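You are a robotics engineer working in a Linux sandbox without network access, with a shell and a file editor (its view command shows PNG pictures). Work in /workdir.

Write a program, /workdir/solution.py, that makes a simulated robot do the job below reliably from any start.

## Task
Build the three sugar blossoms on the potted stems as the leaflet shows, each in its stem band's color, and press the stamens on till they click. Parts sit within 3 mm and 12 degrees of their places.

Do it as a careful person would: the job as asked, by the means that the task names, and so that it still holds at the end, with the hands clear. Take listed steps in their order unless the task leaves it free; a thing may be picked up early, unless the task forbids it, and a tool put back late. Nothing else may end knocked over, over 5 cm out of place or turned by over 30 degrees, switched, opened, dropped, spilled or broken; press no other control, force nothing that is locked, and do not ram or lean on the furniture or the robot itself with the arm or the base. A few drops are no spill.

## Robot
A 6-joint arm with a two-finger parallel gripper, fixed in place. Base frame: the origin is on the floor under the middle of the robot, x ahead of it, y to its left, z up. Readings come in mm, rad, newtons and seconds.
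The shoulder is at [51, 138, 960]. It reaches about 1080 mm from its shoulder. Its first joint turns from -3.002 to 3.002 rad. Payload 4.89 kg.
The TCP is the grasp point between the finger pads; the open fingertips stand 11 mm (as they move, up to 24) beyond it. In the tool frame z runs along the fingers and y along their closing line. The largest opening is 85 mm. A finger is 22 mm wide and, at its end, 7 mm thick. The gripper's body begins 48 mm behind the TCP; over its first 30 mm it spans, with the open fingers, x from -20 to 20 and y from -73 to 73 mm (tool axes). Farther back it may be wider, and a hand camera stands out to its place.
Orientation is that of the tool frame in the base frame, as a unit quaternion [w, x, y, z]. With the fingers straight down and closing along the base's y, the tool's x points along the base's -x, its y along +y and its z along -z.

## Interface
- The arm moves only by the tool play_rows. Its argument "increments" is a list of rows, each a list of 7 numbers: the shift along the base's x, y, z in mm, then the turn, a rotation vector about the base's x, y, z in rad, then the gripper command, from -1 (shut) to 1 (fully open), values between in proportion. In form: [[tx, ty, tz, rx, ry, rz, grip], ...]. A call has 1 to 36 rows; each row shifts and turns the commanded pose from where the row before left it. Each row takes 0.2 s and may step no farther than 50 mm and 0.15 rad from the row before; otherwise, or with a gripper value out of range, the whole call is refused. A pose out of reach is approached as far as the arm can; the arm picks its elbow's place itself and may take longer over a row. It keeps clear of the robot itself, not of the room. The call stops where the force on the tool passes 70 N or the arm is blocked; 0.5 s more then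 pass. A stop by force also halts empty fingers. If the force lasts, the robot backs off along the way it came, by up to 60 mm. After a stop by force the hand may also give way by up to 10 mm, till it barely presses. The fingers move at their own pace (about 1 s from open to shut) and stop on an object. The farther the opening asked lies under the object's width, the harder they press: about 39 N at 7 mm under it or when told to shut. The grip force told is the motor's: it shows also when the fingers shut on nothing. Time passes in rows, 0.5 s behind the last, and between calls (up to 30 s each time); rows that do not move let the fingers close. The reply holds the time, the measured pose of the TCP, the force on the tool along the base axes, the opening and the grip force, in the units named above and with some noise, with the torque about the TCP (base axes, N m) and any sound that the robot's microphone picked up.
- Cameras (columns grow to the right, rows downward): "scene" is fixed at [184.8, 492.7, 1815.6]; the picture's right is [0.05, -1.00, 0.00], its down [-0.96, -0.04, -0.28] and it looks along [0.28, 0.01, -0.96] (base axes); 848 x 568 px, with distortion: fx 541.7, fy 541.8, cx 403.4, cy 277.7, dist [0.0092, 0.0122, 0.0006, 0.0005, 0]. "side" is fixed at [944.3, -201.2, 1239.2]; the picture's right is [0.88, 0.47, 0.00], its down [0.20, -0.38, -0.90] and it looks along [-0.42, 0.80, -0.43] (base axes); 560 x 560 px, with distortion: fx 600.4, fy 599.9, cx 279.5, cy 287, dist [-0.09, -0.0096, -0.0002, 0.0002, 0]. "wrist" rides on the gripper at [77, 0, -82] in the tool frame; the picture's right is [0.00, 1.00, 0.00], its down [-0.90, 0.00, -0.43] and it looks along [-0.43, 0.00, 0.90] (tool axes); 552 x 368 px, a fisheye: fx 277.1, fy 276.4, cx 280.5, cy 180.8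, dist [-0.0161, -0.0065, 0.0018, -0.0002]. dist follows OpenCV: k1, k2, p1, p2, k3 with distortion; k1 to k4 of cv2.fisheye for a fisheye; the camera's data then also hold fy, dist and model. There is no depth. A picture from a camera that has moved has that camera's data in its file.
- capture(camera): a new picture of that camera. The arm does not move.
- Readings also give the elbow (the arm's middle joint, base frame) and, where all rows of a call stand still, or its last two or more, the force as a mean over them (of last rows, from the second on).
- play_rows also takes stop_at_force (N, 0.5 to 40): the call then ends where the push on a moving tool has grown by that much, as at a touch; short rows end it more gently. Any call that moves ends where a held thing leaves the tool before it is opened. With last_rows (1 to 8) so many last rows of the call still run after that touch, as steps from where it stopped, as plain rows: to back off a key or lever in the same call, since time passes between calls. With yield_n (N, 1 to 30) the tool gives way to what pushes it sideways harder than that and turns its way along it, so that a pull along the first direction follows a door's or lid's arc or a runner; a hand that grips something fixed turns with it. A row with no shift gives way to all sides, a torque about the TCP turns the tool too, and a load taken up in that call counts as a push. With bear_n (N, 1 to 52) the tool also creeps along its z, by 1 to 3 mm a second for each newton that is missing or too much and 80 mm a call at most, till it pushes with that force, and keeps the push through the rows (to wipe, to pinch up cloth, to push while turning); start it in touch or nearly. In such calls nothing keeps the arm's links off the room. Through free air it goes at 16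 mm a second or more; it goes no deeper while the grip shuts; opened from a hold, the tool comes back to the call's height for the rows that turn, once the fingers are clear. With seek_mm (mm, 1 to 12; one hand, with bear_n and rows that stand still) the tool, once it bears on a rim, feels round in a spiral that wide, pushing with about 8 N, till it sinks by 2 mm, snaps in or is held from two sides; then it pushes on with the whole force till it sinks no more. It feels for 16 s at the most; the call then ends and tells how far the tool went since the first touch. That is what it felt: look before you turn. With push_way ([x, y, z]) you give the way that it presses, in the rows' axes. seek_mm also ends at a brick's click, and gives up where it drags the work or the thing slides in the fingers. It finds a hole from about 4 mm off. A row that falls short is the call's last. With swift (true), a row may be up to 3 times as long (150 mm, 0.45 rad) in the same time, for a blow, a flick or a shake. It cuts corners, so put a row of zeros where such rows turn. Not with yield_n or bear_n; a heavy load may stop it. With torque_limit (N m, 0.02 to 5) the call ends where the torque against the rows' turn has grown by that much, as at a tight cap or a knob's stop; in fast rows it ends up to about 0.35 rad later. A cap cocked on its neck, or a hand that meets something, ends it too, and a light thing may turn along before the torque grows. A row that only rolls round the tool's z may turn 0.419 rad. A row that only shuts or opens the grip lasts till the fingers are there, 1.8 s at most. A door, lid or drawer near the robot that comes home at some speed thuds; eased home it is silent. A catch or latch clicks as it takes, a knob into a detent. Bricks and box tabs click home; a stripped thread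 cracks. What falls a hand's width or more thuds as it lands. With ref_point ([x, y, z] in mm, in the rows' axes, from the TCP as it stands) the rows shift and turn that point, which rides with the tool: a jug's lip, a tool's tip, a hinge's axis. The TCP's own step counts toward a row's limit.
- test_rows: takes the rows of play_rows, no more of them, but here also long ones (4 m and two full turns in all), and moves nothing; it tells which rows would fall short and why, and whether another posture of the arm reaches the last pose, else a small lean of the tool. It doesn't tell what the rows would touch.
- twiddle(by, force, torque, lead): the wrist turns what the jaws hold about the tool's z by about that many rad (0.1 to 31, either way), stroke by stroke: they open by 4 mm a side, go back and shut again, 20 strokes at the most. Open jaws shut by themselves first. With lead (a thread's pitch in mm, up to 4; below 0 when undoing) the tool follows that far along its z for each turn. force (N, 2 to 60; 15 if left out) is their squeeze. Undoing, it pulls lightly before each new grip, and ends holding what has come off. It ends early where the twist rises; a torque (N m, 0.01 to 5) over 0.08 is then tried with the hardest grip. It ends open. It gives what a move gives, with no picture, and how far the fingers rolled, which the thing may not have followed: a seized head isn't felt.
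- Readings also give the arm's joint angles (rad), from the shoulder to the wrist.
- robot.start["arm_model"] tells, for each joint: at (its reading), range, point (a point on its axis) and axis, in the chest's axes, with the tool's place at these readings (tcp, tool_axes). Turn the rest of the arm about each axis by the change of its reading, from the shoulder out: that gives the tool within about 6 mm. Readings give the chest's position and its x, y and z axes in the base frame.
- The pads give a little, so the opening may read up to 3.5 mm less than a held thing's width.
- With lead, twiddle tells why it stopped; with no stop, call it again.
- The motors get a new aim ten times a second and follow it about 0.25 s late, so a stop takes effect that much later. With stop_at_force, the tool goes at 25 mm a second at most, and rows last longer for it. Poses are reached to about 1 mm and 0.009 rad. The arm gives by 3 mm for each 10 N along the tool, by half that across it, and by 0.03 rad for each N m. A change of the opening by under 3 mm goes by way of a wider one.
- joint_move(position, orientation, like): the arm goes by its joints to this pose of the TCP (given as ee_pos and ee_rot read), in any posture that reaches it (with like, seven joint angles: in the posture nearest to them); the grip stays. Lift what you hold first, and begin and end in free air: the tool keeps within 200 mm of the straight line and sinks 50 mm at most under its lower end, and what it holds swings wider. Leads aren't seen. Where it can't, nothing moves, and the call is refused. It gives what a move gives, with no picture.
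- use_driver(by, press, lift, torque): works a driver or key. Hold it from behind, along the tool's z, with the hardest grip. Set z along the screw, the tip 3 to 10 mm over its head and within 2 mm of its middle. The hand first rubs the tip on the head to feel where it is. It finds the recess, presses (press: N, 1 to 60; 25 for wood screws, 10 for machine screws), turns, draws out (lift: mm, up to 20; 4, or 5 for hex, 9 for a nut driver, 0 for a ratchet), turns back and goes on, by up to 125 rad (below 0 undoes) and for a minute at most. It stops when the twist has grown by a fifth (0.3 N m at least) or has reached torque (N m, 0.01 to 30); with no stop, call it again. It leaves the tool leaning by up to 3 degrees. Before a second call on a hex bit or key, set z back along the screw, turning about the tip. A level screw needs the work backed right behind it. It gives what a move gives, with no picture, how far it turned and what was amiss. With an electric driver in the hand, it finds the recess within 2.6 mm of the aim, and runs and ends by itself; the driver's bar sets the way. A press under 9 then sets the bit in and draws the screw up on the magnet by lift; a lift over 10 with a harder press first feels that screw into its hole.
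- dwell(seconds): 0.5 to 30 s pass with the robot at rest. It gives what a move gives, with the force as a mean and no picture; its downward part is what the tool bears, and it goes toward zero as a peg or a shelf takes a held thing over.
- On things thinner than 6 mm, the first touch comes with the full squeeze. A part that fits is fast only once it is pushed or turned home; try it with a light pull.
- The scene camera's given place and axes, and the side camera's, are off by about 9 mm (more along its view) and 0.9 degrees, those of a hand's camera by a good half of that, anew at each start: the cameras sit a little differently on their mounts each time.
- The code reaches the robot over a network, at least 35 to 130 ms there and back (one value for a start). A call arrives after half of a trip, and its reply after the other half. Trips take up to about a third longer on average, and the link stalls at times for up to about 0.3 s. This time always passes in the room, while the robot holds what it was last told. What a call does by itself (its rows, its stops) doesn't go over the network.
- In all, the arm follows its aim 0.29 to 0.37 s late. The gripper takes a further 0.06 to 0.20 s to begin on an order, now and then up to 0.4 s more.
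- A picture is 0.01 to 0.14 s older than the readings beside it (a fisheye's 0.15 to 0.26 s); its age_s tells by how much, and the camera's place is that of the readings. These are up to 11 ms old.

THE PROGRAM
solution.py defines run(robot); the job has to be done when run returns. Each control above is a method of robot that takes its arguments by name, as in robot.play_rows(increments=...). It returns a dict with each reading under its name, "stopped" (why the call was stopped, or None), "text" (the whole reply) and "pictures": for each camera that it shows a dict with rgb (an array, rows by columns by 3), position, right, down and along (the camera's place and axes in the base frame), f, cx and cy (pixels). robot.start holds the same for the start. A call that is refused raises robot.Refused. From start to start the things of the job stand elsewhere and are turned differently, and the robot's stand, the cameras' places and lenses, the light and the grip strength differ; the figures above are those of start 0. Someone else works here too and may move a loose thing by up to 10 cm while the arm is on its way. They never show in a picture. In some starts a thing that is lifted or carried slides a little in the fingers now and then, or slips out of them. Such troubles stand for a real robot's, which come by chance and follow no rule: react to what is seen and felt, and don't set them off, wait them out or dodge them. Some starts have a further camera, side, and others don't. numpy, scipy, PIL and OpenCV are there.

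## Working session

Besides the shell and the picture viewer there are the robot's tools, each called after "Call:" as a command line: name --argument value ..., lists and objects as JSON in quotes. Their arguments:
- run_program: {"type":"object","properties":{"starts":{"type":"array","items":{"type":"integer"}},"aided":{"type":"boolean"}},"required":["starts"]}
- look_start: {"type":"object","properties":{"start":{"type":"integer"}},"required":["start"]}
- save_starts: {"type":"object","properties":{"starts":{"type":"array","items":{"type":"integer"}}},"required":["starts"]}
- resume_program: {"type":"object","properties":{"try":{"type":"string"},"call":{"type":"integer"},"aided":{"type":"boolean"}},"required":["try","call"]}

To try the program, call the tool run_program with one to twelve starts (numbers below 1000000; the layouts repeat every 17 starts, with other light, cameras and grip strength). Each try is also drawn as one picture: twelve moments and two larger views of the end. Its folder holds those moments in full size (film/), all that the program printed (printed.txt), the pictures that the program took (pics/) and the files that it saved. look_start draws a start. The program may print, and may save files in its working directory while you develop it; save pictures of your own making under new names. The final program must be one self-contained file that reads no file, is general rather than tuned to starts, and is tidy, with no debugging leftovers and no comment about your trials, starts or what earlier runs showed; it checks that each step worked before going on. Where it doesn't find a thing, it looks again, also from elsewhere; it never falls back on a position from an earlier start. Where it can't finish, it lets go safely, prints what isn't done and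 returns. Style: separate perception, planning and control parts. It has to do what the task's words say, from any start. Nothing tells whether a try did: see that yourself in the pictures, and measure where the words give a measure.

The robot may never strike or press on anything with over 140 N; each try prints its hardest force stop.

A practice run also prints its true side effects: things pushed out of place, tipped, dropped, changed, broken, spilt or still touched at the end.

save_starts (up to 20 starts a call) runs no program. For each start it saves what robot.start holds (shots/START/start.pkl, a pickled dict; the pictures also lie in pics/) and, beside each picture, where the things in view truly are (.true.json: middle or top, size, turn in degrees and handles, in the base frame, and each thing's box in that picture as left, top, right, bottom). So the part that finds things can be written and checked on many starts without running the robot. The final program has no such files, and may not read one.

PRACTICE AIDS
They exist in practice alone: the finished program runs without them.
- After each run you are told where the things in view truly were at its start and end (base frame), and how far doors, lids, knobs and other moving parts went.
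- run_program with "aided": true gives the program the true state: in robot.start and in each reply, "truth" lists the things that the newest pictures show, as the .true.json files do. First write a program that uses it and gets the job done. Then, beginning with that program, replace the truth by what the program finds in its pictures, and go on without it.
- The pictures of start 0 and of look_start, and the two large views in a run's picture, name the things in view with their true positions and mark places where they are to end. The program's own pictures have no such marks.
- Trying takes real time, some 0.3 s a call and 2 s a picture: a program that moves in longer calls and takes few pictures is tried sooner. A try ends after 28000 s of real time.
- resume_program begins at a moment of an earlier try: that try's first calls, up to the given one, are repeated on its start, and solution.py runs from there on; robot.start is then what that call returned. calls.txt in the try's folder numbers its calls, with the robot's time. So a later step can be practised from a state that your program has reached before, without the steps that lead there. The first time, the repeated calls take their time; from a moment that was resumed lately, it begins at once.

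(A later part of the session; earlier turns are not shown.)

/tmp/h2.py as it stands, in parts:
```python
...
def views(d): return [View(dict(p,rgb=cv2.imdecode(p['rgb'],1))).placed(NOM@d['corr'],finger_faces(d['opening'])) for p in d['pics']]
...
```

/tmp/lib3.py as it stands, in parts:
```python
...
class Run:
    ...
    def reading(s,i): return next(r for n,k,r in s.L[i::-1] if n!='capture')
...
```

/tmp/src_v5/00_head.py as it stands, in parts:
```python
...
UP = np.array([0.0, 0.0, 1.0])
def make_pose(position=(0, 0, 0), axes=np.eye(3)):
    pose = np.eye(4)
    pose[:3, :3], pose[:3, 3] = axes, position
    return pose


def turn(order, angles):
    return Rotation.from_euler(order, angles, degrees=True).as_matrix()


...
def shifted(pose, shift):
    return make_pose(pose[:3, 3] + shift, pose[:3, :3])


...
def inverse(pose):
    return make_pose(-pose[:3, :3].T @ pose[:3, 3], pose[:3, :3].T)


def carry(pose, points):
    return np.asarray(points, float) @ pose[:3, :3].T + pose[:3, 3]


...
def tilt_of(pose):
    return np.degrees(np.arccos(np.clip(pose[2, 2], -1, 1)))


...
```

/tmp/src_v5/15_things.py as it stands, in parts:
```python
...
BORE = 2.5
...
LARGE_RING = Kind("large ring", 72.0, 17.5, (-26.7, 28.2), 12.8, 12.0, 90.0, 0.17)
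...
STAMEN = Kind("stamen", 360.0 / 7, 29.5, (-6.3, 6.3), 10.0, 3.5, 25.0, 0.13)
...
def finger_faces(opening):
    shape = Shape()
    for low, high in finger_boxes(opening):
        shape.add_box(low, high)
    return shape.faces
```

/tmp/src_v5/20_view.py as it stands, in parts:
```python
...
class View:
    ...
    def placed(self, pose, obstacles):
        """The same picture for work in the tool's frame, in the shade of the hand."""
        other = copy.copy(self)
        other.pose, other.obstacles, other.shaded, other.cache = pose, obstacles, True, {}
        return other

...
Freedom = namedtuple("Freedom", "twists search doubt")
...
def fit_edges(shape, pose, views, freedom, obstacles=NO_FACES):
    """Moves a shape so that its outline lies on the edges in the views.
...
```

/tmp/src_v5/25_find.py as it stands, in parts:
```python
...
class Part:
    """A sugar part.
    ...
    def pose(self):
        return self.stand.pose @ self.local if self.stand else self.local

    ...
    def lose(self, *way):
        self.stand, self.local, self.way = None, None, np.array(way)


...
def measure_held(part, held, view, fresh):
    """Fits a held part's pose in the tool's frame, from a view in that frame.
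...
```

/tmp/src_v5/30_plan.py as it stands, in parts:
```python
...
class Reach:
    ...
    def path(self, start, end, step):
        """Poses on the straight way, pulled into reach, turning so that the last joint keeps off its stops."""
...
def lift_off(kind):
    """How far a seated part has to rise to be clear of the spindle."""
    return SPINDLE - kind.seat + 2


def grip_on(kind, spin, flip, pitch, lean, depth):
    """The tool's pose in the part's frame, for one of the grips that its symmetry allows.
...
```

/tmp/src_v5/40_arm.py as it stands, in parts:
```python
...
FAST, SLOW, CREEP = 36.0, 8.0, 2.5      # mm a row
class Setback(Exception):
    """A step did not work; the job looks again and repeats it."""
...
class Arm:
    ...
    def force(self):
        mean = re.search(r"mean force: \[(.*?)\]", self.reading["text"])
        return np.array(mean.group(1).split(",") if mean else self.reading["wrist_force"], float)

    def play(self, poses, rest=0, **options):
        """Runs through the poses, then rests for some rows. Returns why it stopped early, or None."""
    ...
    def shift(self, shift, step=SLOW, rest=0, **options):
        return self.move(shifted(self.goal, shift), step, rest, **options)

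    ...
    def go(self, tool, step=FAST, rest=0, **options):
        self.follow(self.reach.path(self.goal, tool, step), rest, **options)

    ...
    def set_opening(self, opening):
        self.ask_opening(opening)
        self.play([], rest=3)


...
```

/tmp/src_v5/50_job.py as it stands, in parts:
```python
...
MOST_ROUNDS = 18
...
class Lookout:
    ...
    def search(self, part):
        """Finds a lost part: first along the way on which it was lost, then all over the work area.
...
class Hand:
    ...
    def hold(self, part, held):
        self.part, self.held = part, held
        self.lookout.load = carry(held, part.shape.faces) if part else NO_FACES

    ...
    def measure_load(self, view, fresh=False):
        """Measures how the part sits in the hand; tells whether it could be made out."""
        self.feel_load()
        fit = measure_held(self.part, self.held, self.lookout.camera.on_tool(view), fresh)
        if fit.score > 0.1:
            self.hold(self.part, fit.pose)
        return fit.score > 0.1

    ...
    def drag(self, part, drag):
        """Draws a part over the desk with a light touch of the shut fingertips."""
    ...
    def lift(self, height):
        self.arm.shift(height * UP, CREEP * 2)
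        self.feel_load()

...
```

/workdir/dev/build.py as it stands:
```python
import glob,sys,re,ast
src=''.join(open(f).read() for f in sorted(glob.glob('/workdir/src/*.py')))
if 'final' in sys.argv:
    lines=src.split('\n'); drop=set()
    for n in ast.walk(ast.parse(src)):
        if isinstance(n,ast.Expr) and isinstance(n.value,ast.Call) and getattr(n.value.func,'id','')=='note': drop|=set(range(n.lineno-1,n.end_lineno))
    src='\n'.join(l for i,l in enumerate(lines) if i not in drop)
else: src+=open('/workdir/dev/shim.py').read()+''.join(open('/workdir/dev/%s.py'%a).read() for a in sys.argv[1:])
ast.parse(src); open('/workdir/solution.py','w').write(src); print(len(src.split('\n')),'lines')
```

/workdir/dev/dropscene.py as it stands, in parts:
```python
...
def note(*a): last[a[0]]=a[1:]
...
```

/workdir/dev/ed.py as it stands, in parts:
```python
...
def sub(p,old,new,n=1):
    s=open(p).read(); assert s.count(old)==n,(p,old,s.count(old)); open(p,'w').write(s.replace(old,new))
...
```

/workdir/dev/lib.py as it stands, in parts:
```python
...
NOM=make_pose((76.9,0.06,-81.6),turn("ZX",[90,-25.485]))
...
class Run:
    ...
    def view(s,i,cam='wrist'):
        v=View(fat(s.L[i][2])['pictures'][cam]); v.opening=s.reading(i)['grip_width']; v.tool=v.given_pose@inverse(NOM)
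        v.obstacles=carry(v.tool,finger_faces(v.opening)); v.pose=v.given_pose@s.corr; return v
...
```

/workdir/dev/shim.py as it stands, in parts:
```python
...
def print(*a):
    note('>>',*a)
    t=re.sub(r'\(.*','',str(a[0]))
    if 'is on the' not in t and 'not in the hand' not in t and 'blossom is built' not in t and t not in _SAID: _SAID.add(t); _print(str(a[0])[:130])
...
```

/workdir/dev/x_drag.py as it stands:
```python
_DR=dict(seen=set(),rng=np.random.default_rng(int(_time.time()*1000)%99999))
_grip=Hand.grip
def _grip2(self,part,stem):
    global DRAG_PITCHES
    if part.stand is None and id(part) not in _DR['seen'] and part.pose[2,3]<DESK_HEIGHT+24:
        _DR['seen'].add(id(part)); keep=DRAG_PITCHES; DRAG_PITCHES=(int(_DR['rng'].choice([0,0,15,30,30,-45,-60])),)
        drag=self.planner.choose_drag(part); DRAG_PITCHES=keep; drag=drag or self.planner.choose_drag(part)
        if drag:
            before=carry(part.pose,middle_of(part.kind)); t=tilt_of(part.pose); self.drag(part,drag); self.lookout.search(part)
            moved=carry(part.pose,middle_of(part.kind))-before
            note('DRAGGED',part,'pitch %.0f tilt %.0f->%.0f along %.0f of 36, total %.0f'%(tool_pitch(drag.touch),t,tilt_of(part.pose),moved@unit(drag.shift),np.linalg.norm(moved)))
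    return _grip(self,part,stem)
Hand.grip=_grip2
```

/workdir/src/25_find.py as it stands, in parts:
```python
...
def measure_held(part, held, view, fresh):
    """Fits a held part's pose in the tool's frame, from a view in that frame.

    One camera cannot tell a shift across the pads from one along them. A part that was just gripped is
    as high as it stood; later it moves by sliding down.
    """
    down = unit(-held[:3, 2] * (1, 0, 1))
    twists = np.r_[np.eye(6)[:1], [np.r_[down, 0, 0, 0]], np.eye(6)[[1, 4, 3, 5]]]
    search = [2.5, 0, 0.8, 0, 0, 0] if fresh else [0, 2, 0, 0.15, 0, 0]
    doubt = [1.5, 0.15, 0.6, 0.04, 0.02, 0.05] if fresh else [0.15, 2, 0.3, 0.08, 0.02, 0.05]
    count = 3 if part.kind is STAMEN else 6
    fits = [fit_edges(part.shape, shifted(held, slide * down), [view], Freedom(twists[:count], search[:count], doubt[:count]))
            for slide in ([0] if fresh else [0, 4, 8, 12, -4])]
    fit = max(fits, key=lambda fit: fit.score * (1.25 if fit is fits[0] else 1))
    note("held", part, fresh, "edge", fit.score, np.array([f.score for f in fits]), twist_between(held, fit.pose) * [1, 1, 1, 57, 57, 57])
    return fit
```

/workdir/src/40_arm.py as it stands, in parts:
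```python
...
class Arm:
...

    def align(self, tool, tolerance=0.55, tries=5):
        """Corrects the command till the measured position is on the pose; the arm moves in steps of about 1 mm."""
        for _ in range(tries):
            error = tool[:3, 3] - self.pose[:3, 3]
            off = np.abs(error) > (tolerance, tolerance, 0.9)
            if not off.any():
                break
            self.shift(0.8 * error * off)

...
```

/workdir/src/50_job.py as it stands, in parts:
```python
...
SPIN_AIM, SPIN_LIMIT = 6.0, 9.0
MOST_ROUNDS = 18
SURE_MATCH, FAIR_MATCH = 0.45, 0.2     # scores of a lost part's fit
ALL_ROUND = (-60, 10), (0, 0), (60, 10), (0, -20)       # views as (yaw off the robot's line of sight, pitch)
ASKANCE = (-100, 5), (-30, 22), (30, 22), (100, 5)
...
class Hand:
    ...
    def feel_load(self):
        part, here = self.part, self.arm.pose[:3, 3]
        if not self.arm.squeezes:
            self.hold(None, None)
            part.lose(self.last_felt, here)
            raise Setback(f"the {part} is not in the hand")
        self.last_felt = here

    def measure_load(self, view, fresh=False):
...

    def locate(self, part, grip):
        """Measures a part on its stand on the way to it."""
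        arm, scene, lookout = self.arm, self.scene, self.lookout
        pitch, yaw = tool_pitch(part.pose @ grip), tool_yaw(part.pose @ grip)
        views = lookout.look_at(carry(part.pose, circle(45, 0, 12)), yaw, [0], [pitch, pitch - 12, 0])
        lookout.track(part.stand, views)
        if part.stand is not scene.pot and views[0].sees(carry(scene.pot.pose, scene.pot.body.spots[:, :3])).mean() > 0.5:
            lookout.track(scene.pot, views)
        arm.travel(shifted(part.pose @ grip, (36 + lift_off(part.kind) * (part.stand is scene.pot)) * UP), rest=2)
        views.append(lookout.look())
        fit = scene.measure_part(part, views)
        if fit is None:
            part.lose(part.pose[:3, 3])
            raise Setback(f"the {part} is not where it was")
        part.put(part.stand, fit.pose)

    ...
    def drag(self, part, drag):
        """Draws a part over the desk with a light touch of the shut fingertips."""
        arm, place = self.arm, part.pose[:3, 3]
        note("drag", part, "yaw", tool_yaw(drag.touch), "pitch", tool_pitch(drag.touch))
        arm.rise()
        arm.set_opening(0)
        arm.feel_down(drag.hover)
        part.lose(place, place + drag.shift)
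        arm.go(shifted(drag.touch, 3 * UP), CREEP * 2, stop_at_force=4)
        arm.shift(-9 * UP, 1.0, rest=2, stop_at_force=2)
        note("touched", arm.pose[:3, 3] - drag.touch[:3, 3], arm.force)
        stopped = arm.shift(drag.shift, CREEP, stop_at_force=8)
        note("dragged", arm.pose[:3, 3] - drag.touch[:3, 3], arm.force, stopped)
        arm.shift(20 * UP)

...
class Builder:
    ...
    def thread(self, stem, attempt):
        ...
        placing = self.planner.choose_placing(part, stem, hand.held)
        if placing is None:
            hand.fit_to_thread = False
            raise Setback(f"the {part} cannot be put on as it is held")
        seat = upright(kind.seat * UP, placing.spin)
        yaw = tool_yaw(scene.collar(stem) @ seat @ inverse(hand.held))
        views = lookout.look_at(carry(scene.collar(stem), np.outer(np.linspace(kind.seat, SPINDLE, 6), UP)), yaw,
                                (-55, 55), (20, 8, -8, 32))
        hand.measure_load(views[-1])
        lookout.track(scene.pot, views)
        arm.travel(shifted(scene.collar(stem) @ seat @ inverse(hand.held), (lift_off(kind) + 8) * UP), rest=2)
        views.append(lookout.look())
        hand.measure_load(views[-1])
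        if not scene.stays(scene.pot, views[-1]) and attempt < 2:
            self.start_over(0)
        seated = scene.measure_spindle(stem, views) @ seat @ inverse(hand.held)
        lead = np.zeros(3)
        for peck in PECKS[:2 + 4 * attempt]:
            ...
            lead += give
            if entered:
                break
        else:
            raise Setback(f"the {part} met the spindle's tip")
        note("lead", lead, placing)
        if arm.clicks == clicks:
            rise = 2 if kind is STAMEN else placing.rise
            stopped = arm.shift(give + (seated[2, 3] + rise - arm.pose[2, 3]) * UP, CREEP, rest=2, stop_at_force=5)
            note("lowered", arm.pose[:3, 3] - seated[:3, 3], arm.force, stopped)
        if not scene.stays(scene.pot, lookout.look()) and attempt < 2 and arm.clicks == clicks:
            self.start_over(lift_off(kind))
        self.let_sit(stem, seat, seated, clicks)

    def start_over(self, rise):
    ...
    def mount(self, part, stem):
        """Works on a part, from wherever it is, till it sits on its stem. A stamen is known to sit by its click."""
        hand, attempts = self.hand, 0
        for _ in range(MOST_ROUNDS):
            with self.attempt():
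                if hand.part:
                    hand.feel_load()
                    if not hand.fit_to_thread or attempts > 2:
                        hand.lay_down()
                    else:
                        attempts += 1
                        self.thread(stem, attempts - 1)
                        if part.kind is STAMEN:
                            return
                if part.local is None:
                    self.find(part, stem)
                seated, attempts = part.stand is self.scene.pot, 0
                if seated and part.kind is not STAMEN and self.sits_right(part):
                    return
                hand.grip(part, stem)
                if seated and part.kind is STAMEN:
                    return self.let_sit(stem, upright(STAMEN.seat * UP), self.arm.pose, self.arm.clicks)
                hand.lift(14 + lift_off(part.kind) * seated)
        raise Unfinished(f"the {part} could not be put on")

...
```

View /tmp/s.png

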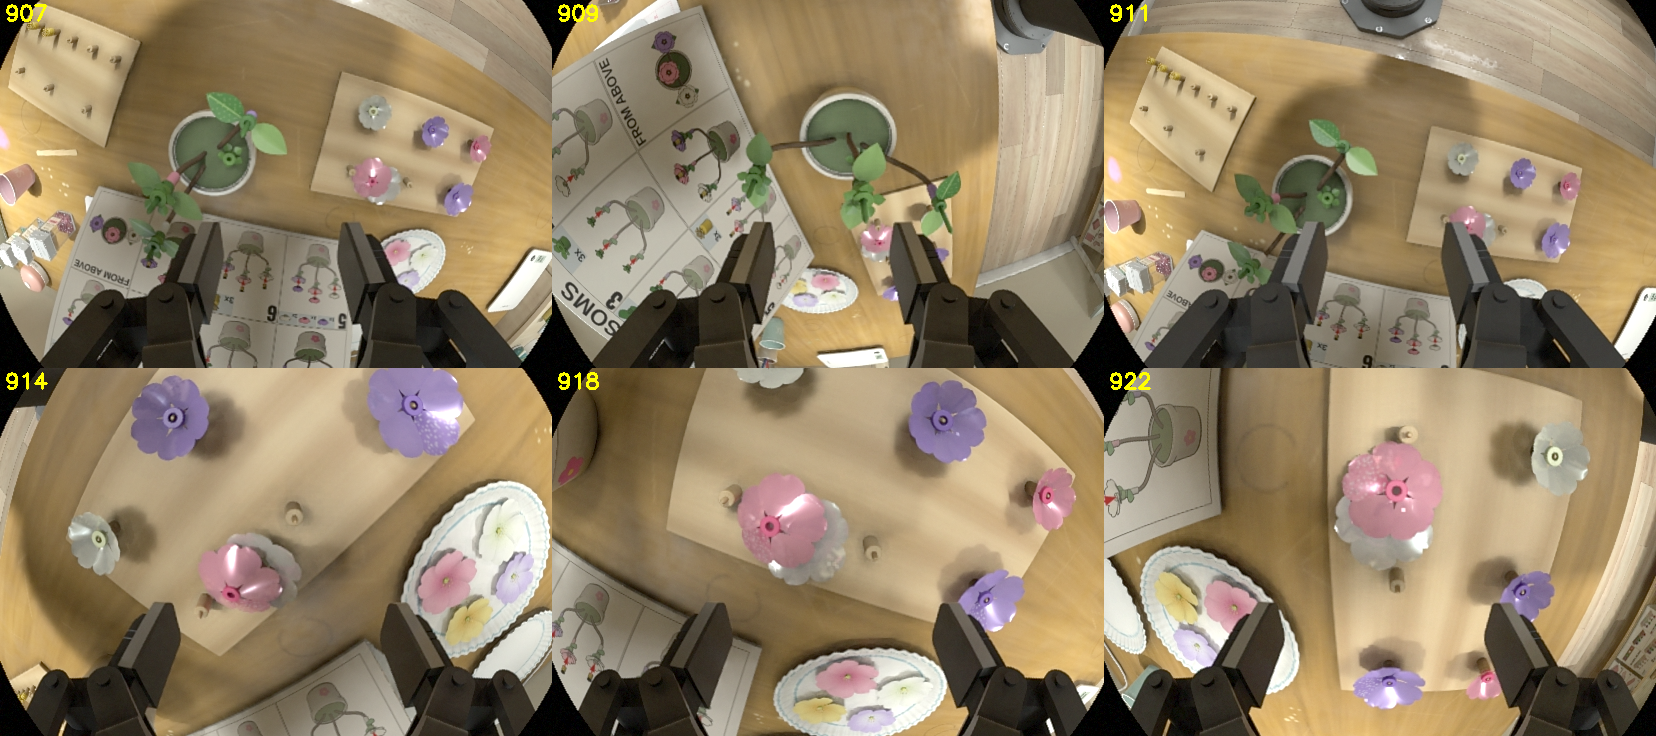

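```bash
cd /workdir; cat dev/ed.py; cat > /tmp/e.py <<'EOF'
exec(open('/workdir/dev/ed.py').read())
sub(J,'''        part, here = self.part, self.arm.pose[:3, 3]
        if not self.arm.squeezes:
            self.hold(None, None)
            part.lose(self.last_felt, here)
            raise Setback(f"the {part} is not in the hand")
        self.last_felt = here
''','''        """Makes sure that the part is still held. One that has only come loose is gripped tighter."""
        arm, part, here = self.arm, self.part, self.arm.pose[:3, 3]
        if not arm.squeezes:
            self.fit_to_thread = False
            arm.set_opening(max(arm.opening - 5, min(arm.opening, 2 * BORE - 0.8)))
            if arm.squeezes:
                raise Setback(f"the {part} has come loose in the fingers")
            self.hold(None, None)
            part.lose(self.last_felt, here)
            raise Setback(f"the {part} is not in the hand")
        self.last_felt = here
''')
sub(J,'''    def locate(self, part, grip):''','''    def follow_load(self, view):
        """Follows a part that slides in the fingers. One that has turned in them has to be gripped anew."""
        before = self.held
        self.measure_load(view)
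        if tilt_of(inverse(before) @ self.held) > 10:
            self.fit_to_thread = False
            raise Setback(f"the {self.part} has turned in the fingers")

    def locate(self, part, grip):''')
sub(J,'''        hand.measure_load(views[-1])
        lookout.track''','''        hand.follow_load(views[-1])
        lookout.track''')
sub(J,'''        hand.measure_load(views[-1])
        if not scene.stays''','''        hand.follow_load(views[-1])
        if not scene.stays''')
sub(J,'''            stopped = arm.shift(give + (seated[2, 3] + rise - arm.pose[2, 3]) * UP, CREEP, rest=2, stop_at_force=5)
            note("lowered", arm.pose[:3, 3] - seated[:3, 3], arm.force, stopped)
''','''            arm.shift(give + (seated[2, 3] + rise - arm.pose[2, 3]) * UP, CREEP, rest=2, stop_at_force=5)
            note("lowered", arm.pose[:3, 3] - seated[:3, 3], arm.force, arm.reading["stopped"])
            if arm.pose[2, 3] > seated[2, 3] + rise + 4.5 and kind is not STAMEN:
                hand.lift(lift_off(kind))
                raise Setback(f"the {part} did not slide down the spindle")
''')
sub(J,'''        hand, attempts = self.hand, 0
        for _ in range(MOST_ROUNDS):''','''        hand, attempts = self.hand, 0
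        if part.stand is None and part.local is not None:
            part.lose(part.pose[:3, 3])
        for _ in range(MOST_ROUNDS):''')
sub(J,'''        arm.shift(-9 * UP, 1.0, rest=2, stop_at_force=2)
        note("touched", arm.pose[:3, 3] - drag.touch[:3, 3], arm.force)
        stopped = arm.shift(drag.shift, CREEP, stop_at_force=8)
        note("dragged", arm.pose[:3, 3] - drag.touch[:3, 3], arm.force, stopped)
''','''        arm.wipe(drag.shift, 4)
        note("dragged", arm.pose[:3, 3] - drag.touch[:3, 3], arm.force, arm.reading["stopped"])
''')
sub(J,'''arm.go(shifted(drag.touch, 3 * UP), CREEP * 2, stop_at_force=4)''','''arm.go(shifted(drag.touch, 3 * UP), CREEP * 2, rest=2, stop_at_force=4)''')
sub(A,'''    def align(self''','''    def wipe(self, shift, force):
        """Bears down on what lies just under the fingertips and moves on with that force."""
        self.play(8 * [self.goal] + self.reach.path(self.goal, shifted(self.goal, shift), CREEP), bear_n=force, push_way=[0, 0, -1])
        self.aim = self.reported

    def align(self''')
sub(F,'''    fits = [fit_edges(part.shape, shifted(held, slide * down), [view], Freedom(twists[:count], search[:count], doubt[:count]))
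            for slide in ([0] if fresh else [0, 4, 8, 12, -4])]
''','''    starts = [shifted(held, slide * down) for slide in ([0] if fresh else [0, 4, 8, 12, -4])]
    if not fresh and part.kind is not STAMEN:
        pads = carry(held, part.kind.level * UP)
        starts += [make_pose(pads, turn("y", angle)) @ shifted(held, -pads) for angle in (-20, 20)]
    fits = [fit_edges(part.shape, start, [view], Freedom(twists[:count], search[:count], doubt[:count])) for start in starts]
''')
sub(F,'''as high as it stood; later it moves by sliding down.''','''as high as it stood; later it moves by sliding down, or by tipping about the line between the pads.''')
EOF
python /tmp/e.py; cat src/00_head.py | sed -n 1,88p; grep -n "BORE" src/*.py
```

```text
F='/workdir/src/25_find.py'; L='/workdir/src/27_loose.py'; P='/workdir/src/30_plan.py'; J='/workdir/src/50_job.py'; T='/workdir/src/15_things.py'; A='/workdir/src/40_arm.py'; V='/workdir/src/20_view.py'
def sub(p,old,new,n=1):
    s=open(p).read(); assert s.count(old)==n,(p,old,s.count(old)); open(p,'w').write(s.replace(old,new))
def between(p,a,b,new):
    s=open(p).read(); i=s.index(a); j=s.index(b,i+1) if b else len(s); open(p,'w').write(s[:i]+new+s[j:])
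"""Builds three sugar blossoms on the stems of a pot.

Lengths are in mm, forces in N and angles in degrees unless a name says otherwise.
Poses are 4 x 4 matrices in the robot's base frame.
"""
import contextlib
import copy
import functools
import itertools
import re
from collections import namedtuple

import cv2
import numpy as np
from scipy.optimize import least_squares
from scipy.spatial.distance import cdist
from scipy.spatial.transform import Rotation

# ======================================================================================
# Geometry
# ======================================================================================

UP = np.array([0.0, 0.0, 1.0])


def make_pose(position=(0, 0, 0), axes=np.eye(3)):
    pose = np.eye(4)
    pose[:3, :3], pose[:3, 3] = axes, position
    return pose


def turn(order, angles):
    return Rotation.from_euler(order, angles, degrees=True).as_matrix()


def upright(position, yaw=0.0):
    return make_pose(position, turn("z", yaw))


def shifted(pose, shift):
    return make_pose(pose[:3, 3] + shift, pose[:3, :3])


def twisted(pose, twist):
    """The pose after a shift (mm) and a turn (rad) about its own origin, in outer axes."""
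    return make_pose(pose[:3, 3] + twist[:3], Rotation.from_rotvec(twist[3:]).as_matrix() @ pose[:3, :3])


def twist_between(start, end):
    return np.r_[end[:3, 3] - start[:3, 3], Rotation.from_matrix(end[:3, :3] @ start[:3, :3].T).as_rotvec()]


def inverse(pose):
    return make_pose(-pose[:3, :3].T @ pose[:3, 3], pose[:3, :3].T)


def carry(pose, points):
    return np.asarray(points, float) @ pose[:3, :3].T + pose[:3, 3]


def unit(vectors):
    return vectors / np.maximum(np.linalg.norm(vectors, axis=-1, keepdims=True), 1e-9)


def wrap(angle, period=360.0):
    return (angle + period / 2) % period - period / 2


def bearing(vector):
    return np.degrees(np.arctan2(vector[1], vector[0]))


def heading(angle):
    return turn("z", angle)[:, 0]


def yaw_of(pose):
    return bearing(pose[:3, 0])


def tilt_of(pose):
    return np.degrees(np.arccos(np.clip(pose[2, 2], -1, 1)))


def circle(radius, height, count):
    angles = 2 * np.pi * (np.arange(count) + 0.5) / count
    return np.c_[radius * np.cos(angles), radius * np.sin(angles), np.full(count, float(height))]

src/10_shape.py:119:    shape.add_rim(BORE, height, colour, hole=True).add_rim(BORE, 0, colour, hole=True)
src/15_things.py:4:BORE = 2.5
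src/50_job.py:162:            arm.set_opening(max(arm.opening - 5, min(arm.opening, 2 * BORE - 0.8)))
```

```bash
cd /workdir; cat > /tmp/e.py <<'EOF'
exec(open('/workdir/dev/ed.py').read())
sub(J,'''max(arm.opening - 5, min(arm.opening, 2 * BORE - 0.8))''','''max(arm.opening - 5, CLEAR_OF_SPINDLE)''')
sub(J,'''MOST_ROUNDS = 18
''','''MOST_ROUNDS = 18
CLEAR_OF_SPINDLE = 4.2      # an opening that cannot nip a spindle
''')
sub('/workdir/dev/x_drag.py',"_DR['seen'].add(id(part)); keep","_DR['seen'].add(id(part))\n        if _DR['rng'].random()<0.5: return _grip(self,part,stem)\n        keep")
EOF
python /tmp/e.py; python dev/build.py x_inject x_drag; cat > /tmp/a.py <<'EOF'
exec(open('/workdir/dev/lib.py').read())
R=Run('019_start10')
cast=np.array(_re.findall(r'cast \[(.*?)\]',R.notes)[-1].split(),float)
def tv(i):
    v=R.view(i); v.cast=cast; return v.placed(NOM@R.corr,finger_faces(v.opening))
part=Part(LARGE_RING,'pink',None,None)
held=measure_held(part,inverse(grip_on(LARGE_RING,0,0,24,0,3.5)),tv(1123),True).pose
f=measure_held(part,held,tv(1129),False); print(tilt_of(inverse(held)@f.pose))
EOF
python /tmp/a.py
```

```text
2210 lines
held pink large ring True edge 0.19 [0.19] [-2.   -0.13 -0.05 -1.78 -0.75 -1.97]
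held pink large ring False edge 0.18 [0.04 0.1  0.09 0.07 0.05 0.04 0.18] [ 3.45  0.12 -3.05 -0.6  20.45 -0.5 ]
20.571130692958313
```

Call:
run_program --starts '[3,4,7,8,11,12,13,15]' --aided true

```text
start 3: the program ran to its end; ended at 4357 s after 1800 calls; force stops 0; side effects: none; picture: runs/022_start3/film.png
truly, at the start (base frame, mm): potted stems middle [518.0, 578.0, 851.0], turned 18.0 degrees; leaf pair middle [626.0, 449.0, 778.0], turned -50.0 degrees; calyx middle [548.0, 413.0, 781.0], turned -50.0 degrees; large petal ring middle [271.0, 831.0, 782.0], turned -52.0 degrees; small petal ring middle [259.0, 707.0, 782.0], turned -52.0 degrees; leaf pair middle [684.0, 379.0, 778.0], turned -50.0 degrees; calyx middle [577.0, 378.0, 781.0], turned -50.0 degrees; large petal ring middle [326.0, 760.0, 782.0], turned -52.0 degrees; small petal ring middle [148.0, 849.0, 782.0], turned -52.0 degrees; leaf pair middle [741.0, 310.0, 778.0], turned -50.0 degrees; calyx middle [606.0, 344.0, 781.0], turned -50.0 degrees; large petal ring middle [216.0, 902.0, 782.0], turned -52.0 degrees; small petal ring middle [203.0, 778.0, 782.0], turned -52.0 degrees; stamen middle [633.0, 308.0, 784.0], turned 130.0 degrees; stamen middle [662.0, 274.0, 784.0], turned 130.0 degrees; stamen middle [691.0, 239.0, 784.0], turned 130.0 degrees
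truly, at the end (base frame, mm): potted stems middle [518.0, 578.0, 851.0], turned 19.0 degrees; leaf pair middle [591.0, 598.0, 898.0], turned -160.0 degrees; calyx middle [590.0, 600.0, 907.0], turned 20.0 degrees; large petal ring middle [448.0, 550.0, 909.0], turned -53.0 degrees; small petal ring middle [447.0, 549.0, 915.0], turned -53.0 degrees; leaf pair middle [447.0, 549.0, 888.0], turned 19.0 degrees; calyx middle [449.0, 548.0, 897.0], turned -125.0 degrees; large petal ring middle [514.0, 593.0, 939.0], turned -52.0 degrees; small petal ring middle [512.0, 592.0, 945.0], turned -52.0 degrees; leaf pair middle [512.0, 593.0, 918.0], turned 29.0 degrees; calyx middle [512.0, 594.0, 927.0], turned 23.0 degrees; large petal ring middle [592.0, 599.0, 919.0], turned -53.0 degrees; small petal ring middle [591.0, 599.0, 925.0], turned -120.0 degrees; stamen middle [591.0, 599.0, 933.0], turned 149.0 degrees; stamen middle [447.0, 549.0, 923.0], turned 148.0 degrees; stamen middle [337.0, 554.0, 756.0], turned -102.0 degrees
Trying again: the fingers missed the green calyx.
Trying again: the fingers missed the green calyx.
Trying again: the fingers missed the green calyx.
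Trying again: the fingers missed the green calyx.
Trying again: the fingers missed the green calyx.
Trying again: the fingers missed the yellow stamen.
Trying again: the fingers met something beside the yellow stamen.
Trying again: the fingers met something beside the yellow stamen.
Trying again: a move was hindered (stopped in row 18: the held thing left the tool; the commanded pose is now the measured one).
Trying again: the yellow stamen had to be drawn into the open.
Trying again: the yellow stamen had to be drawn into the open.
Trying again: the yellow stamen had to be drawn into the open.
Trying again: the yellow stamen had to be drawn into the open.
Trying again: the yellow stamen had to be drawn into the open.
Left for now: the fingers cannot get at the yellow stamen.
Trying again: the yellow stamen had to be drawn into the open.
Trying again: the fingers missed the yellow stamen.
Trying again: the yellow stamen had to be drawn into the open.
Trying again: the fingers missed the yellow stamen.
DEV ABORT
real 3732 s, cpu 658 s, 482 pictures

start 4: the program ran to its end; ended at 2131 s after 1019 calls; force stops 0; side effects: none; picture: runs/022_start4/film.png
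truly, at the start (base frame, mm): potted stems middle [471.0, 596.0, 851.0], turned -10.0 degrees; leaf pair middle [543.0, 435.0, 778.0], turned -34.0 degrees; calyx middle [479.0, 378.0, 781.0], turned -34.0 degrees; large petal ring middle [279.0, 776.0, 782.0], turned -48.0 degrees; small petal ring middle [276.0, 652.0, 782.0], turned -48.0 degrees; leaf pair middle [618.0, 385.0, 778.0], turned -34.0 degrees; calyx middle [516.0, 353.0, 781.0], turned -34.0 degrees; large petal ring middle [339.0, 710.0, 782.0], turned -48.0 degrees; small petal ring middle [155.0, 785.0, 782.0], turned -48.0 degrees; leaf pair middle [693.0, 335.0, 778.0], turned -34.0 degrees; calyx middle [553.0, 328.0, 781.0], turned -34.0 degrees; large petal ring middle [218.0, 843.0, 782.0], turned -48.0 degrees; small petal ring middle [215.0, 718.0, 782.0], turned -48.0 degrees; stamen middle [590.0, 302.0, 784.0], turned 146.0 degrees; stamen middle [628.0, 278.0, 784.0], turned 146.0 degrees; stamen middle [665.0, 253.0, 784.0], turned 146.0 degrees
truly, at the end (base frame, mm): potted stems middle [471.0, 595.0, 851.0], turned -10.0 degrees; leaf pair middle [545.0, 578.0, 898.0], turned -10.0 degrees; calyx middle [546.0, 579.0, 907.0], turned -10.0 degrees; large petal ring middle [397.0, 604.0, 909.0], turned -82.0 degrees; small petal ring middle [396.0, 605.0, 915.0], turned -152.0 degrees; leaf pair middle [396.0, 604.0, 888.0], turned -10.0 degrees; calyx middle [398.0, 605.0, 897.0], turned -82.0 degrees; large petal ring middle [475.0, 611.0, 939.0], turned -82.0 degrees; small petal ring middle [473.0, 611.0, 945.0], turned -81.0 degrees; leaf pair middle [474.0, 611.0, 918.0], turned -11.0 degrees; calyx middle [474.0, 613.0, 927.0], turned -8.0 degrees; large petal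 ring middle [546.0, 578.0, 919.0], turned -82.0 degrees; small petal ring middle [544.0, 578.0, 925.0], turned -81.0 degrees; stamen middle [545.0, 578.0, 933.0], turned 157.0 degrees; stamen middle [396.0, 605.0, 923.0], turned -152.0 degrees; stamen middle [474.0, 611.0, 953.0], turned -161.0 degrees
The purple blossom is built.
The pink blossom is built.
The white blossom is built.
real 1683 s, cpu 139 s, 278 pictures

start 7: the program ran to its end; ended at 2854 s after 1344 calls; force stops 0; side effects: none; picture: runs/022_start7/film.png
truly, at the start (base frame, mm): potted stems middle [509.0, 693.0, 851.0], turned 47.0 degrees; leaf pair middle [569.0, 575.0, 778.0], turned -39.0 degrees; calyx middle [500.0, 524.0, 781.0], turned -39.0 degrees; large petal ring middle [317.0, 888.0, 782.0], turned -44.0 degrees; small petal ring middle [321.0, 764.0, 782.0], turned -44.0 degrees; leaf pair middle [639.0, 519.0, 778.0], turned -39.0 degrees; calyx middle [535.0, 496.0, 781.0], turned -39.0 degrees; large petal ring middle [381.0, 825.0, 782.0], turned -44.0 degrees; small petal ring middle [193.0, 889.0, 782.0], turned -44.0 degrees; leaf pair middle [710.0, 463.0, 778.0], turned -39.0 degrees; calyx middle [570.0, 468.0, 781.0], turned -39.0 degrees; large petal ring middle [252.0, 951.0, 782.0], turned -44.0 degrees; small petal ring middle [257.0, 826.0, 782.0], turned -44.0 degrees; stamen middle [605.0, 439.0, 784.0], turned 141.0 degrees; stamen middle [640.0, 411.0, 784.0], turned 141.0 degrees; stamen middle [675.0, 383.0, 784.0], turned 141.0 degrees
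truly, at the end (base frame, mm): potted stems middle [508.0, 695.0, 851.0], turned 45.0 degrees; leaf pair middle [565.0, 745.0, 898.0], turned -134.0 degrees; calyx middle [564.0, 744.0, 907.0], turned 117.0 degrees; large petal ring middle [458.0, 640.0, 909.0], turned -27.0 degrees; small petal ring middle [457.0, 638.0, 915.0], turned -27.0 degrees; leaf pair middle [457.0, 639.0, 888.0], turned 45.0 degrees; calyx middle [456.0, 640.0, 897.0], turned 45.0 degrees; large petal ring middle [498.0, 707.0, 939.0], turned -28.0 degrees; small petal ring middle [496.0, 706.0, 945.0], turned -100.0 degrees; leaf pair middle [497.0, 707.0, 918.0], turned 44.0 degrees; calyx middle [497.0, 708.0, 927.0], turned 45.0 degrees; large petal ring middle [566.0, 745.0, 919.0], turned -101.0 degrees; small petal ring middle [565.0, 745.0, 925.0], turned -100.0 degrees; stamen middle [565.0, 745.0, 933.0], turned 177.0 degrees; stamen middle [457.0, 639.0, 923.0], turned 180.0 degrees; stamen middle [497.0, 706.0, 953.0], turned 54.0 degrees
Trying again: the green calyx met the spindle's tip.
Trying again: the green calyx cannot be put on as it is held.
The purple blossom is built.
The pink blossom is built.
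The white blossom is built.
real 2308 s, cpu 175 s, 337 pictures

start 8: the program ran to its end; ended at 2442 s after 1187 calls; force stops 0; side effects: spray calyx on the floor; picture: runs/022_start8/film.png
truly, at the start (base frame, mm): potted stems middle [544.0, 577.0, 851.0], turned 125.0 degrees; leaf pair middle [633.0, 402.0, 778.0], turned -44.0 degrees; calyx middle [560.0, 358.0, 781.0], turned -44.0 degrees; large petal ring middle [272.0, 711.0, 782.0], turned -47.0 degrees; small petal ring middle [270.0, 587.0, 782.0], turned -47.0 degrees; leaf pair middle [698.0, 340.0, 778.0], turned -44.0 degrees; calyx middle [592.0, 327.0, 781.0], turned -44.0 degrees; large petal ring middle [333.0, 645.0, 782.0], turned -47.0 degrees; small petal ring middle [147.0, 719.0, 782.0], turned -47.0 degrees; leaf pair middle [763.0, 278.0, 778.0], turned -44.0 degrees; calyx middle [625.0, 296.0, 781.0], turned -44.0 degrees; large petal ring middle [210.0, 777.0, 782.0], turned -47.0 degrees; small petal ring middle [209.0, 653.0, 782.0], turned -47.0 degrees; stamen middle [656.0, 264.0, 784.0], turned 136.0 degrees; stamen middle [689.0, 232.0, 784.0], turned 136.0 degrees; stamen middle [721.0, 201.0, 784.0], turned 136.0 degrees
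truly, at the end (base frame, mm): potted stems middle [544.0, 576.0, 851.0], turned 124.0 degrees; leaf pair middle [504.0, 641.0, 898.0], turned 125.0 degrees; calyx middle [373.0, 300.0, 8.0], turned -13.0 degrees; large petal ring middle [588.0, 515.0, 909.0], turned 124.0 degrees; small petal ring middle [588.0, 515.0, 915.0], turned -92.0 degrees; leaf pair middle [589.0, 516.0, 888.0], turned 125.0 degrees; calyx middle [588.0, 515.0, 897.0], turned 125.0 degrees; large petal ring middle [531.0, 568.0, 939.0], turned -20.0 degrees; small petal ring middle [530.0, 567.0, 945.0], turned -91.0 degrees; leaf pair middle [530.0, 567.0, 918.0], turned -56.0 degrees; calyx middle [531.0, 568.0, 927.0], turned -20.0 degrees; large petal ring middle [210.0, 777.0, 782.0], turned -47.0 degrees; small petal ring middle [208.0, 653.0, 782.0], turned -47.0 degrees; stamen middle [656.0, 264.0, 784.0], turned 136.0 degrees; stamen middle [589.0, 515.0, 923.0], turned 149.0 degrees; stamen middle [530.0, 567.0, 953.0], turned -93.0 degrees
Left for now: the green calyx was not found.
Left for now: the green calyx was not found.
Not done on the purple stem: calyx, large ring, small ring, stamen.
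The pink blossom is built.
The white blossom is built.
real 1934 s, cpu 156 s, 354 pictures

start 11: the program ran to its end; ended at 3467 s after 1551 calls; force stops 0; side effects: none; picture: runs/022_start11/film.png
truly, at the start (base frame, mm): potted stems middle [566.0, 581.0, 851.0], turned -89.0 degrees; leaf pair middle [686.0, 444.0, 778.0], turned -45.0 degrees; calyx middle [612.0, 402.0, 781.0], turned -45.0 degrees; large petal ring middle [287.0, 752.0, 782.0], turned -46.0 degrees; small petal ring middle [289.0, 627.0, 782.0], turned -46.0 degrees; leaf pair middle [749.0, 381.0, 778.0], turned -45.0 degrees; calyx middle [643.0, 370.0, 781.0], turned -45.0 degrees; large petal ring middle [350.0, 687.0, 782.0], turned -46.0 degrees; small petal ring middle [163.0, 756.0, 782.0], turned -46.0 degrees; leaf pair middle [813.0, 317.0, 778.0], turned -45.0 degrees; calyx middle [675.0, 338.0, 781.0], turned -45.0 degrees; large petal ring middle [224.0, 816.0, 782.0], turned -46.0 degrees; small petal ring middle [226.0, 692.0, 782.0], turned -46.0 degrees; stamen middle [706.0, 305.0, 784.0], turned 135.0 degrees; stamen middle [738.0, 273.0, 784.0], turned 135.0 degrees; stamen middle [769.0, 242.0, 784.0], turned 135.0 degrees
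truly, at the end (base frame, mm): potted stems middle [566.0, 580.0, 851.0], turned -89.0 degrees; leaf pair middle [564.0, 504.0, 898.0], turned -89.0 degrees; calyx middle [563.0, 503.0, 907.0], turned 128.0 degrees; large petal ring middle [560.0, 656.0, 909.0], turned -18.0 degrees; small petal ring middle [561.0, 655.0, 915.0], turned 56.0 degrees; leaf pair middle [560.0, 655.0, 888.0], turned 91.0 degrees; calyx middle [561.0, 656.0, 897.0], turned -17.0 degrees; large petal ring middle [350.0, 687.0, 782.0], turned -46.0 degrees; small petal ring middle [163.0, 756.0, 782.0], turned -46.0 degrees; leaf pair middle [582.0, 580.0, 918.0], turned 87.0 degrees; calyx middle [555.0, 383.0, 756.0], turned 132.0 degrees; large petal ring middle [565.0, 504.0, 919.0], turned -90.0 degrees; small petal ring middle [563.0, 503.0, 925.0], turned -90.0 degrees; stamen middle [564.0, 504.0, 933.0], turned 58.0 degrees; stamen middle [560.0, 655.0, 923.0], turned -72.0 degrees; stamen middle [769.0, 242.0, 784.0], turned 135.0 degrees
Trying again: a move was hindered (stopped in row 4: the held thing left the tool; the commanded pose is now the measured one).
Left for now: the green calyx was not found.
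Left for now: the green calyx was not found.
Trying again: the fingers missed the white small ring.
The purple blossom is built.
Not done on the pink stem: calyx, large ring, small ring, stamen.
The white blossom is built.
real 2700 s, cpu 232 s, 441 pictures

start 12: the program ran to its end; ended at 2263 s after 1099 calls; force stops 0; side effects: none; picture: runs/022_start12/film.png
truly, at the start (base frame, mm): potted stems middle [705.0, 566.0, 851.0], turned -164.0 degrees; leaf pair middle [823.0, 403.0, 778.0], turned -41.0 degrees; calyx middle [752.0, 355.0, 781.0], turned -41.0 degrees; large petal ring middle [473.0, 751.0, 782.0], turned -56.0 degrees; small petal ring middle [451.0, 629.0, 782.0], turned -56.0 degrees; leaf pair middle [892.0, 344.0, 778.0], turned -41.0 degrees; calyx middle [786.0, 326.0, 781.0], turned -41.0 degrees; large petal ring middle [523.0, 676.0, 782.0], turned -56.0 degrees; small petal ring middle [352.0, 779.0, 782.0], turned -56.0 degrees; leaf pair middle [960.0, 285.0, 778.0], turned -41.0 degrees; calyx middle [820.0, 296.0, 781.0], turned -41.0 degrees; large petal ring middle [423.0, 826.0, 782.0], turned -56.0 degrees; small petal ring middle [401.0, 704.0, 782.0], turned -56.0 degrees; stamen middle [854.0, 266.0, 784.0], turned 139.0 degrees; stamen middle [888.0, 236.0, 784.0], turned 139.0 degrees; stamen middle [922.0, 207.0, 784.0], turned 139.0 degrees
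truly, at the end (base frame, mm): potted stems middle [706.0, 566.0, 851.0], turned -164.0 degrees; leaf pair middle [632.0, 549.0, 898.0], turned 16.0 degrees; calyx middle [633.0, 550.0, 907.0], turned -20.0 degrees; large petal ring middle [778.0, 592.0, 909.0], turned -21.0 degrees; small petal ring middle [777.0, 590.0, 915.0], turned -90.0 degrees; leaf pair middle [777.0, 591.0, 888.0], turned 17.0 degrees; calyx middle [779.0, 590.0, 897.0], turned -93.0 degrees; large petal ring middle [710.0, 552.0, 939.0], turned -19.0 degrees; small petal ring middle [711.0, 551.0, 945.0], turned 124.0 degrees; leaf pair middle [711.0, 551.0, 918.0], turned 16.0 degrees; calyx middle [710.0, 550.0, 927.0], turned -163.0 degrees; large petal ring middle [631.0, 548.0, 919.0], turned -164.0 degrees; small petal ring middle [631.0, 549.0, 925.0], turned -93.0 degrees; stamen middle [632.0, 549.0, 933.0], turned 173.0 degrees; stamen middle [778.0, 591.0, 923.0], turned 170.0 degrees; stamen middle [710.0, 550.0, 953.0], turned 89.0 degrees
The purple blossom is built.
The pink blossom is built.
The white blossom is built.
real 1755 s, cpu 134 s, 297 pictures

start 13: the program ran to its end; ended at 3922 s after 1774 calls; force stops 0; side effects: none; picture: runs/022_start13/film.png
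truly, at the start (base frame, mm): potted stems middle [580.0, 679.0, 851.0], turned -109.0 degrees; leaf pair middle [684.0, 490.0, 778.0], turned -39.0 degrees; calyx middle [614.0, 440.0, 781.0], turned -39.0 degrees; large petal ring middle [366.0, 872.0, 782.0], turned -44.0 degrees; small petal ring middle [372.0, 747.0, 782.0], turned -44.0 degrees; leaf pair middle [754.0, 434.0, 778.0], turned -39.0 degrees; calyx middle [649.0, 412.0, 781.0], turned -39.0 degrees; large petal ring middle [431.0, 809.0, 782.0], turned -44.0 degrees; small petal ring middle [241.0, 871.0, 782.0], turned -44.0 degrees; leaf pair middle [824.0, 377.0, 778.0], turned -39.0 degrees; calyx middle [684.0, 384.0, 781.0], turned -39.0 degrees; large petal ring middle [301.0, 934.0, 782.0], turned -44.0 degrees; small petal ring middle [307.0, 809.0, 782.0], turned -44.0 degrees; stamen middle [719.0, 354.0, 784.0], turned 141.0 degrees; stamen middle [754.0, 326.0, 784.0], turned 141.0 degrees; stamen middle [789.0, 298.0, 784.0], turned 141.0 degrees
truly, at the end (base frame, mm): potted stems middle [580.0, 678.0, 851.0], turned -108.0 degrees; leaf pair middle [553.0, 608.0, 898.0], turned 72.0 degrees; calyx middle [554.0, 607.0, 907.0], turned -108.0 degrees; large petal ring middle [601.0, 751.0, 909.0], turned -109.0 degrees; small petal ring middle [599.0, 751.0, 915.0], turned -109.0 degrees; leaf pair middle [600.0, 751.0, 888.0], turned 71.0 degrees; calyx middle [599.0, 753.0, 897.0], turned 35.0 degrees; large petal ring middle [596.0, 675.0, 939.0], turned -35.0 degrees; small petal ring middle [595.0, 673.0, 945.0], turned -35.0 degrees; leaf pair middle [595.0, 673.0, 918.0], turned 71.0 degrees; calyx middle [596.0, 674.0, 927.0], turned -36.0 degrees; large petal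 ring middle [553.0, 608.0, 919.0], turned -36.0 degrees; small petal ring middle [552.0, 608.0, 925.0], turned -107.0 degrees; stamen middle [553.0, 607.0, 933.0], turned 176.0 degrees; stamen middle [687.0, 760.0, 759.0], turned 117.0 degrees; stamen middle [595.0, 673.0, 953.0], turned -21.0 degrees
Trying again: the purple large ring met the spindle's tip.
Trying again: the fingers missed the pink small ring.
Trying again: the fingers missed the pink small ring.
Trying again: the fingers missed the pink small ring.
Trying again: the fingers missed the pink small ring.
Trying again: the fingers missed the pink small ring.
Trying again: the fingers missed the pink small ring.
Trying again: the fingers missed the pink small ring.
Trying again: the fingers missed the yellow stamen.
Left for now: the yellow stamen was not found.
Left for now: the fingers cannot get at the yellow stamen.
The purple blossom is built.
The pink blossom is built.
Not done on the white stem: stamen.
real 3013 s, cpu 229 s, 501 pictures

start 15: the program ran to its end; ended at 1607 s after 749 calls; force stops 0; side effects: none; picture: runs/022_start15/film.png
truly, at the start (base frame, mm): potted stems middle [566.0, 654.0, 851.0], turned 19.0 degrees; leaf pair middle [630.0, 471.0, 778.0], turned -42.0 degrees; calyx middle [558.0, 425.0, 781.0], turned -42.0 degrees; large petal ring middle [376.0, 821.0, 782.0], turned -47.0 degrees; small petal ring middle [374.0, 697.0, 782.0], turned -47.0 degrees; leaf pair middle [697.0, 411.0, 778.0], turned -42.0 degrees; calyx middle [592.0, 395.0, 781.0], turned -42.0 degrees; large petal ring middle [437.0, 755.0, 782.0], turned -47.0 degrees; small petal ring middle [252.0, 828.0, 782.0], turned -47.0 degrees; leaf pair middle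 [764.0, 351.0, 778.0], turned -42.0 degrees; calyx middle [625.0, 365.0, 781.0], turned -42.0 degrees; large petal ring middle [314.0, 887.0, 782.0], turned -47.0 degrees; small petal ring middle [313.0, 762.0, 782.0], turned -47.0 degrees; stamen middle [658.0, 334.0, 784.0], turned 138.0 degrees; stamen middle [691.0, 304.0, 784.0], turned 138.0 degrees; stamen middle [725.0, 274.0, 784.0], turned 138.0 degrees
truly, at the end (base frame, mm): potted stems middle [566.0, 654.0, 851.0], turned 19.0 degrees; leaf pair middle [638.0, 675.0, 898.0], turned 19.0 degrees; calyx middle [638.0, 677.0, 907.0], turned 20.0 degrees; large petal ring middle [382.0, 761.0, 766.0], turned -61.0 degrees; small petal ring middle [374.0, 697.0, 782.0], turned -47.0 degrees; leaf pair middle [495.0, 625.0, 888.0], turned 19.0 degrees; calyx middle [497.0, 624.0, 897.0], turned -126.0 degrees; large petal ring middle [476.0, 530.0, 757.0], turned 148.0 degrees; small petal ring middle [252.0, 828.0, 782.0], turned -47.0 degrees; leaf pair middle [560.0, 669.0, 918.0], turned 19.0 degrees; calyx middle [559.0, 670.0, 927.0], turned 19.0 degrees; large petal ring middle [639.0, 676.0, 919.0], turned -53.0 degrees; small petal ring middle [313.0, 763.0, 782.0], turned -47.0 degrees; stamen middle [658.0, 334.0, 784.0], turned 138.0 degrees; stamen middle [691.0, 304.0, 784.0], turned 138.0 degrees; stamen middle [725.0, 274.0, 784.0], turned 138.0 degrees
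n: a move was hindered (it fell short).
Trying again: a move was hindered (it fell short).
Trying again: a move was hindered (it fell short).
Trying again: a move was hindered (it fell short).
Trying again: a move was hindered (it fell short).
Left for now: the pink large ring could not be put on.
Trying again: a move was hindered (it fell short).
Trying again: a move was hindered (it fell short).
Trying again: a move was hindered (it fell short).
Trying again: a move was hindered (it fell short).
Trying again: a move was hindered (it fell short).
Trying again: a move was hindered (it fell short).
Trying again: a move was hindered (it fell short).
Trying again: a move was hindered (it fell short).
Trying again: a move was hindered (it fell short).
Trying again: a move was hindered (it fell short).
Trying again: a move was hindered (it fell short).
Trying again: a move was hindered (it fell short).
Trying again: a move was hindered (it fell short).
Trying again: a move was hindered (it fell short).
Trying again: a move was hindered (it fell short).
Trying again: a move was hindered (it fell short).
Trying again: a move was hindered (it fell short).
Trying again: a move was hindered (it fell short).
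Left for now: the purple small ring could not be put on.
Trying again: a move was hindered (it fell short).
Trying again: a move was hindered (it fell short).
Trying again: a move was hindered (it fell short).
Trying again: a move was hindered (it fell short).
Trying again: a move was hindered (it fell short).
Trying again: a move was hindered (it fell short).
Trying again: a move was hindered (it fell short).
Trying again: a move was hindered (it fell short).
Trying again: a move was hindered (it fell short).
Trying again: a move was hindered (it fell short).
Trying again: a move was hindered (it fell short).
Trying again: a move was hindered (it fell short).
Trying again: a move was hindered (it fell short).
Trying again: a move was hindered (it fell short).
Trying again: a move was hindered (it fell short).
Trying again: a move was hindered (it fell short).
Trying again: a move was hindered (it fell short).
Trying again: a move was hindered (it fell short).
Left for now: the purple small ring could not be put on.
Stopped: a move was hindered (it fell short).
Not done on the purple stem: small ring, stamen.
Not done on the pink stem: large ring, small ring, stamen.
Not done on the white stem: large ring, small ring, stamen.
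real 1031 s, cpu 115 s, 194 pictures
```

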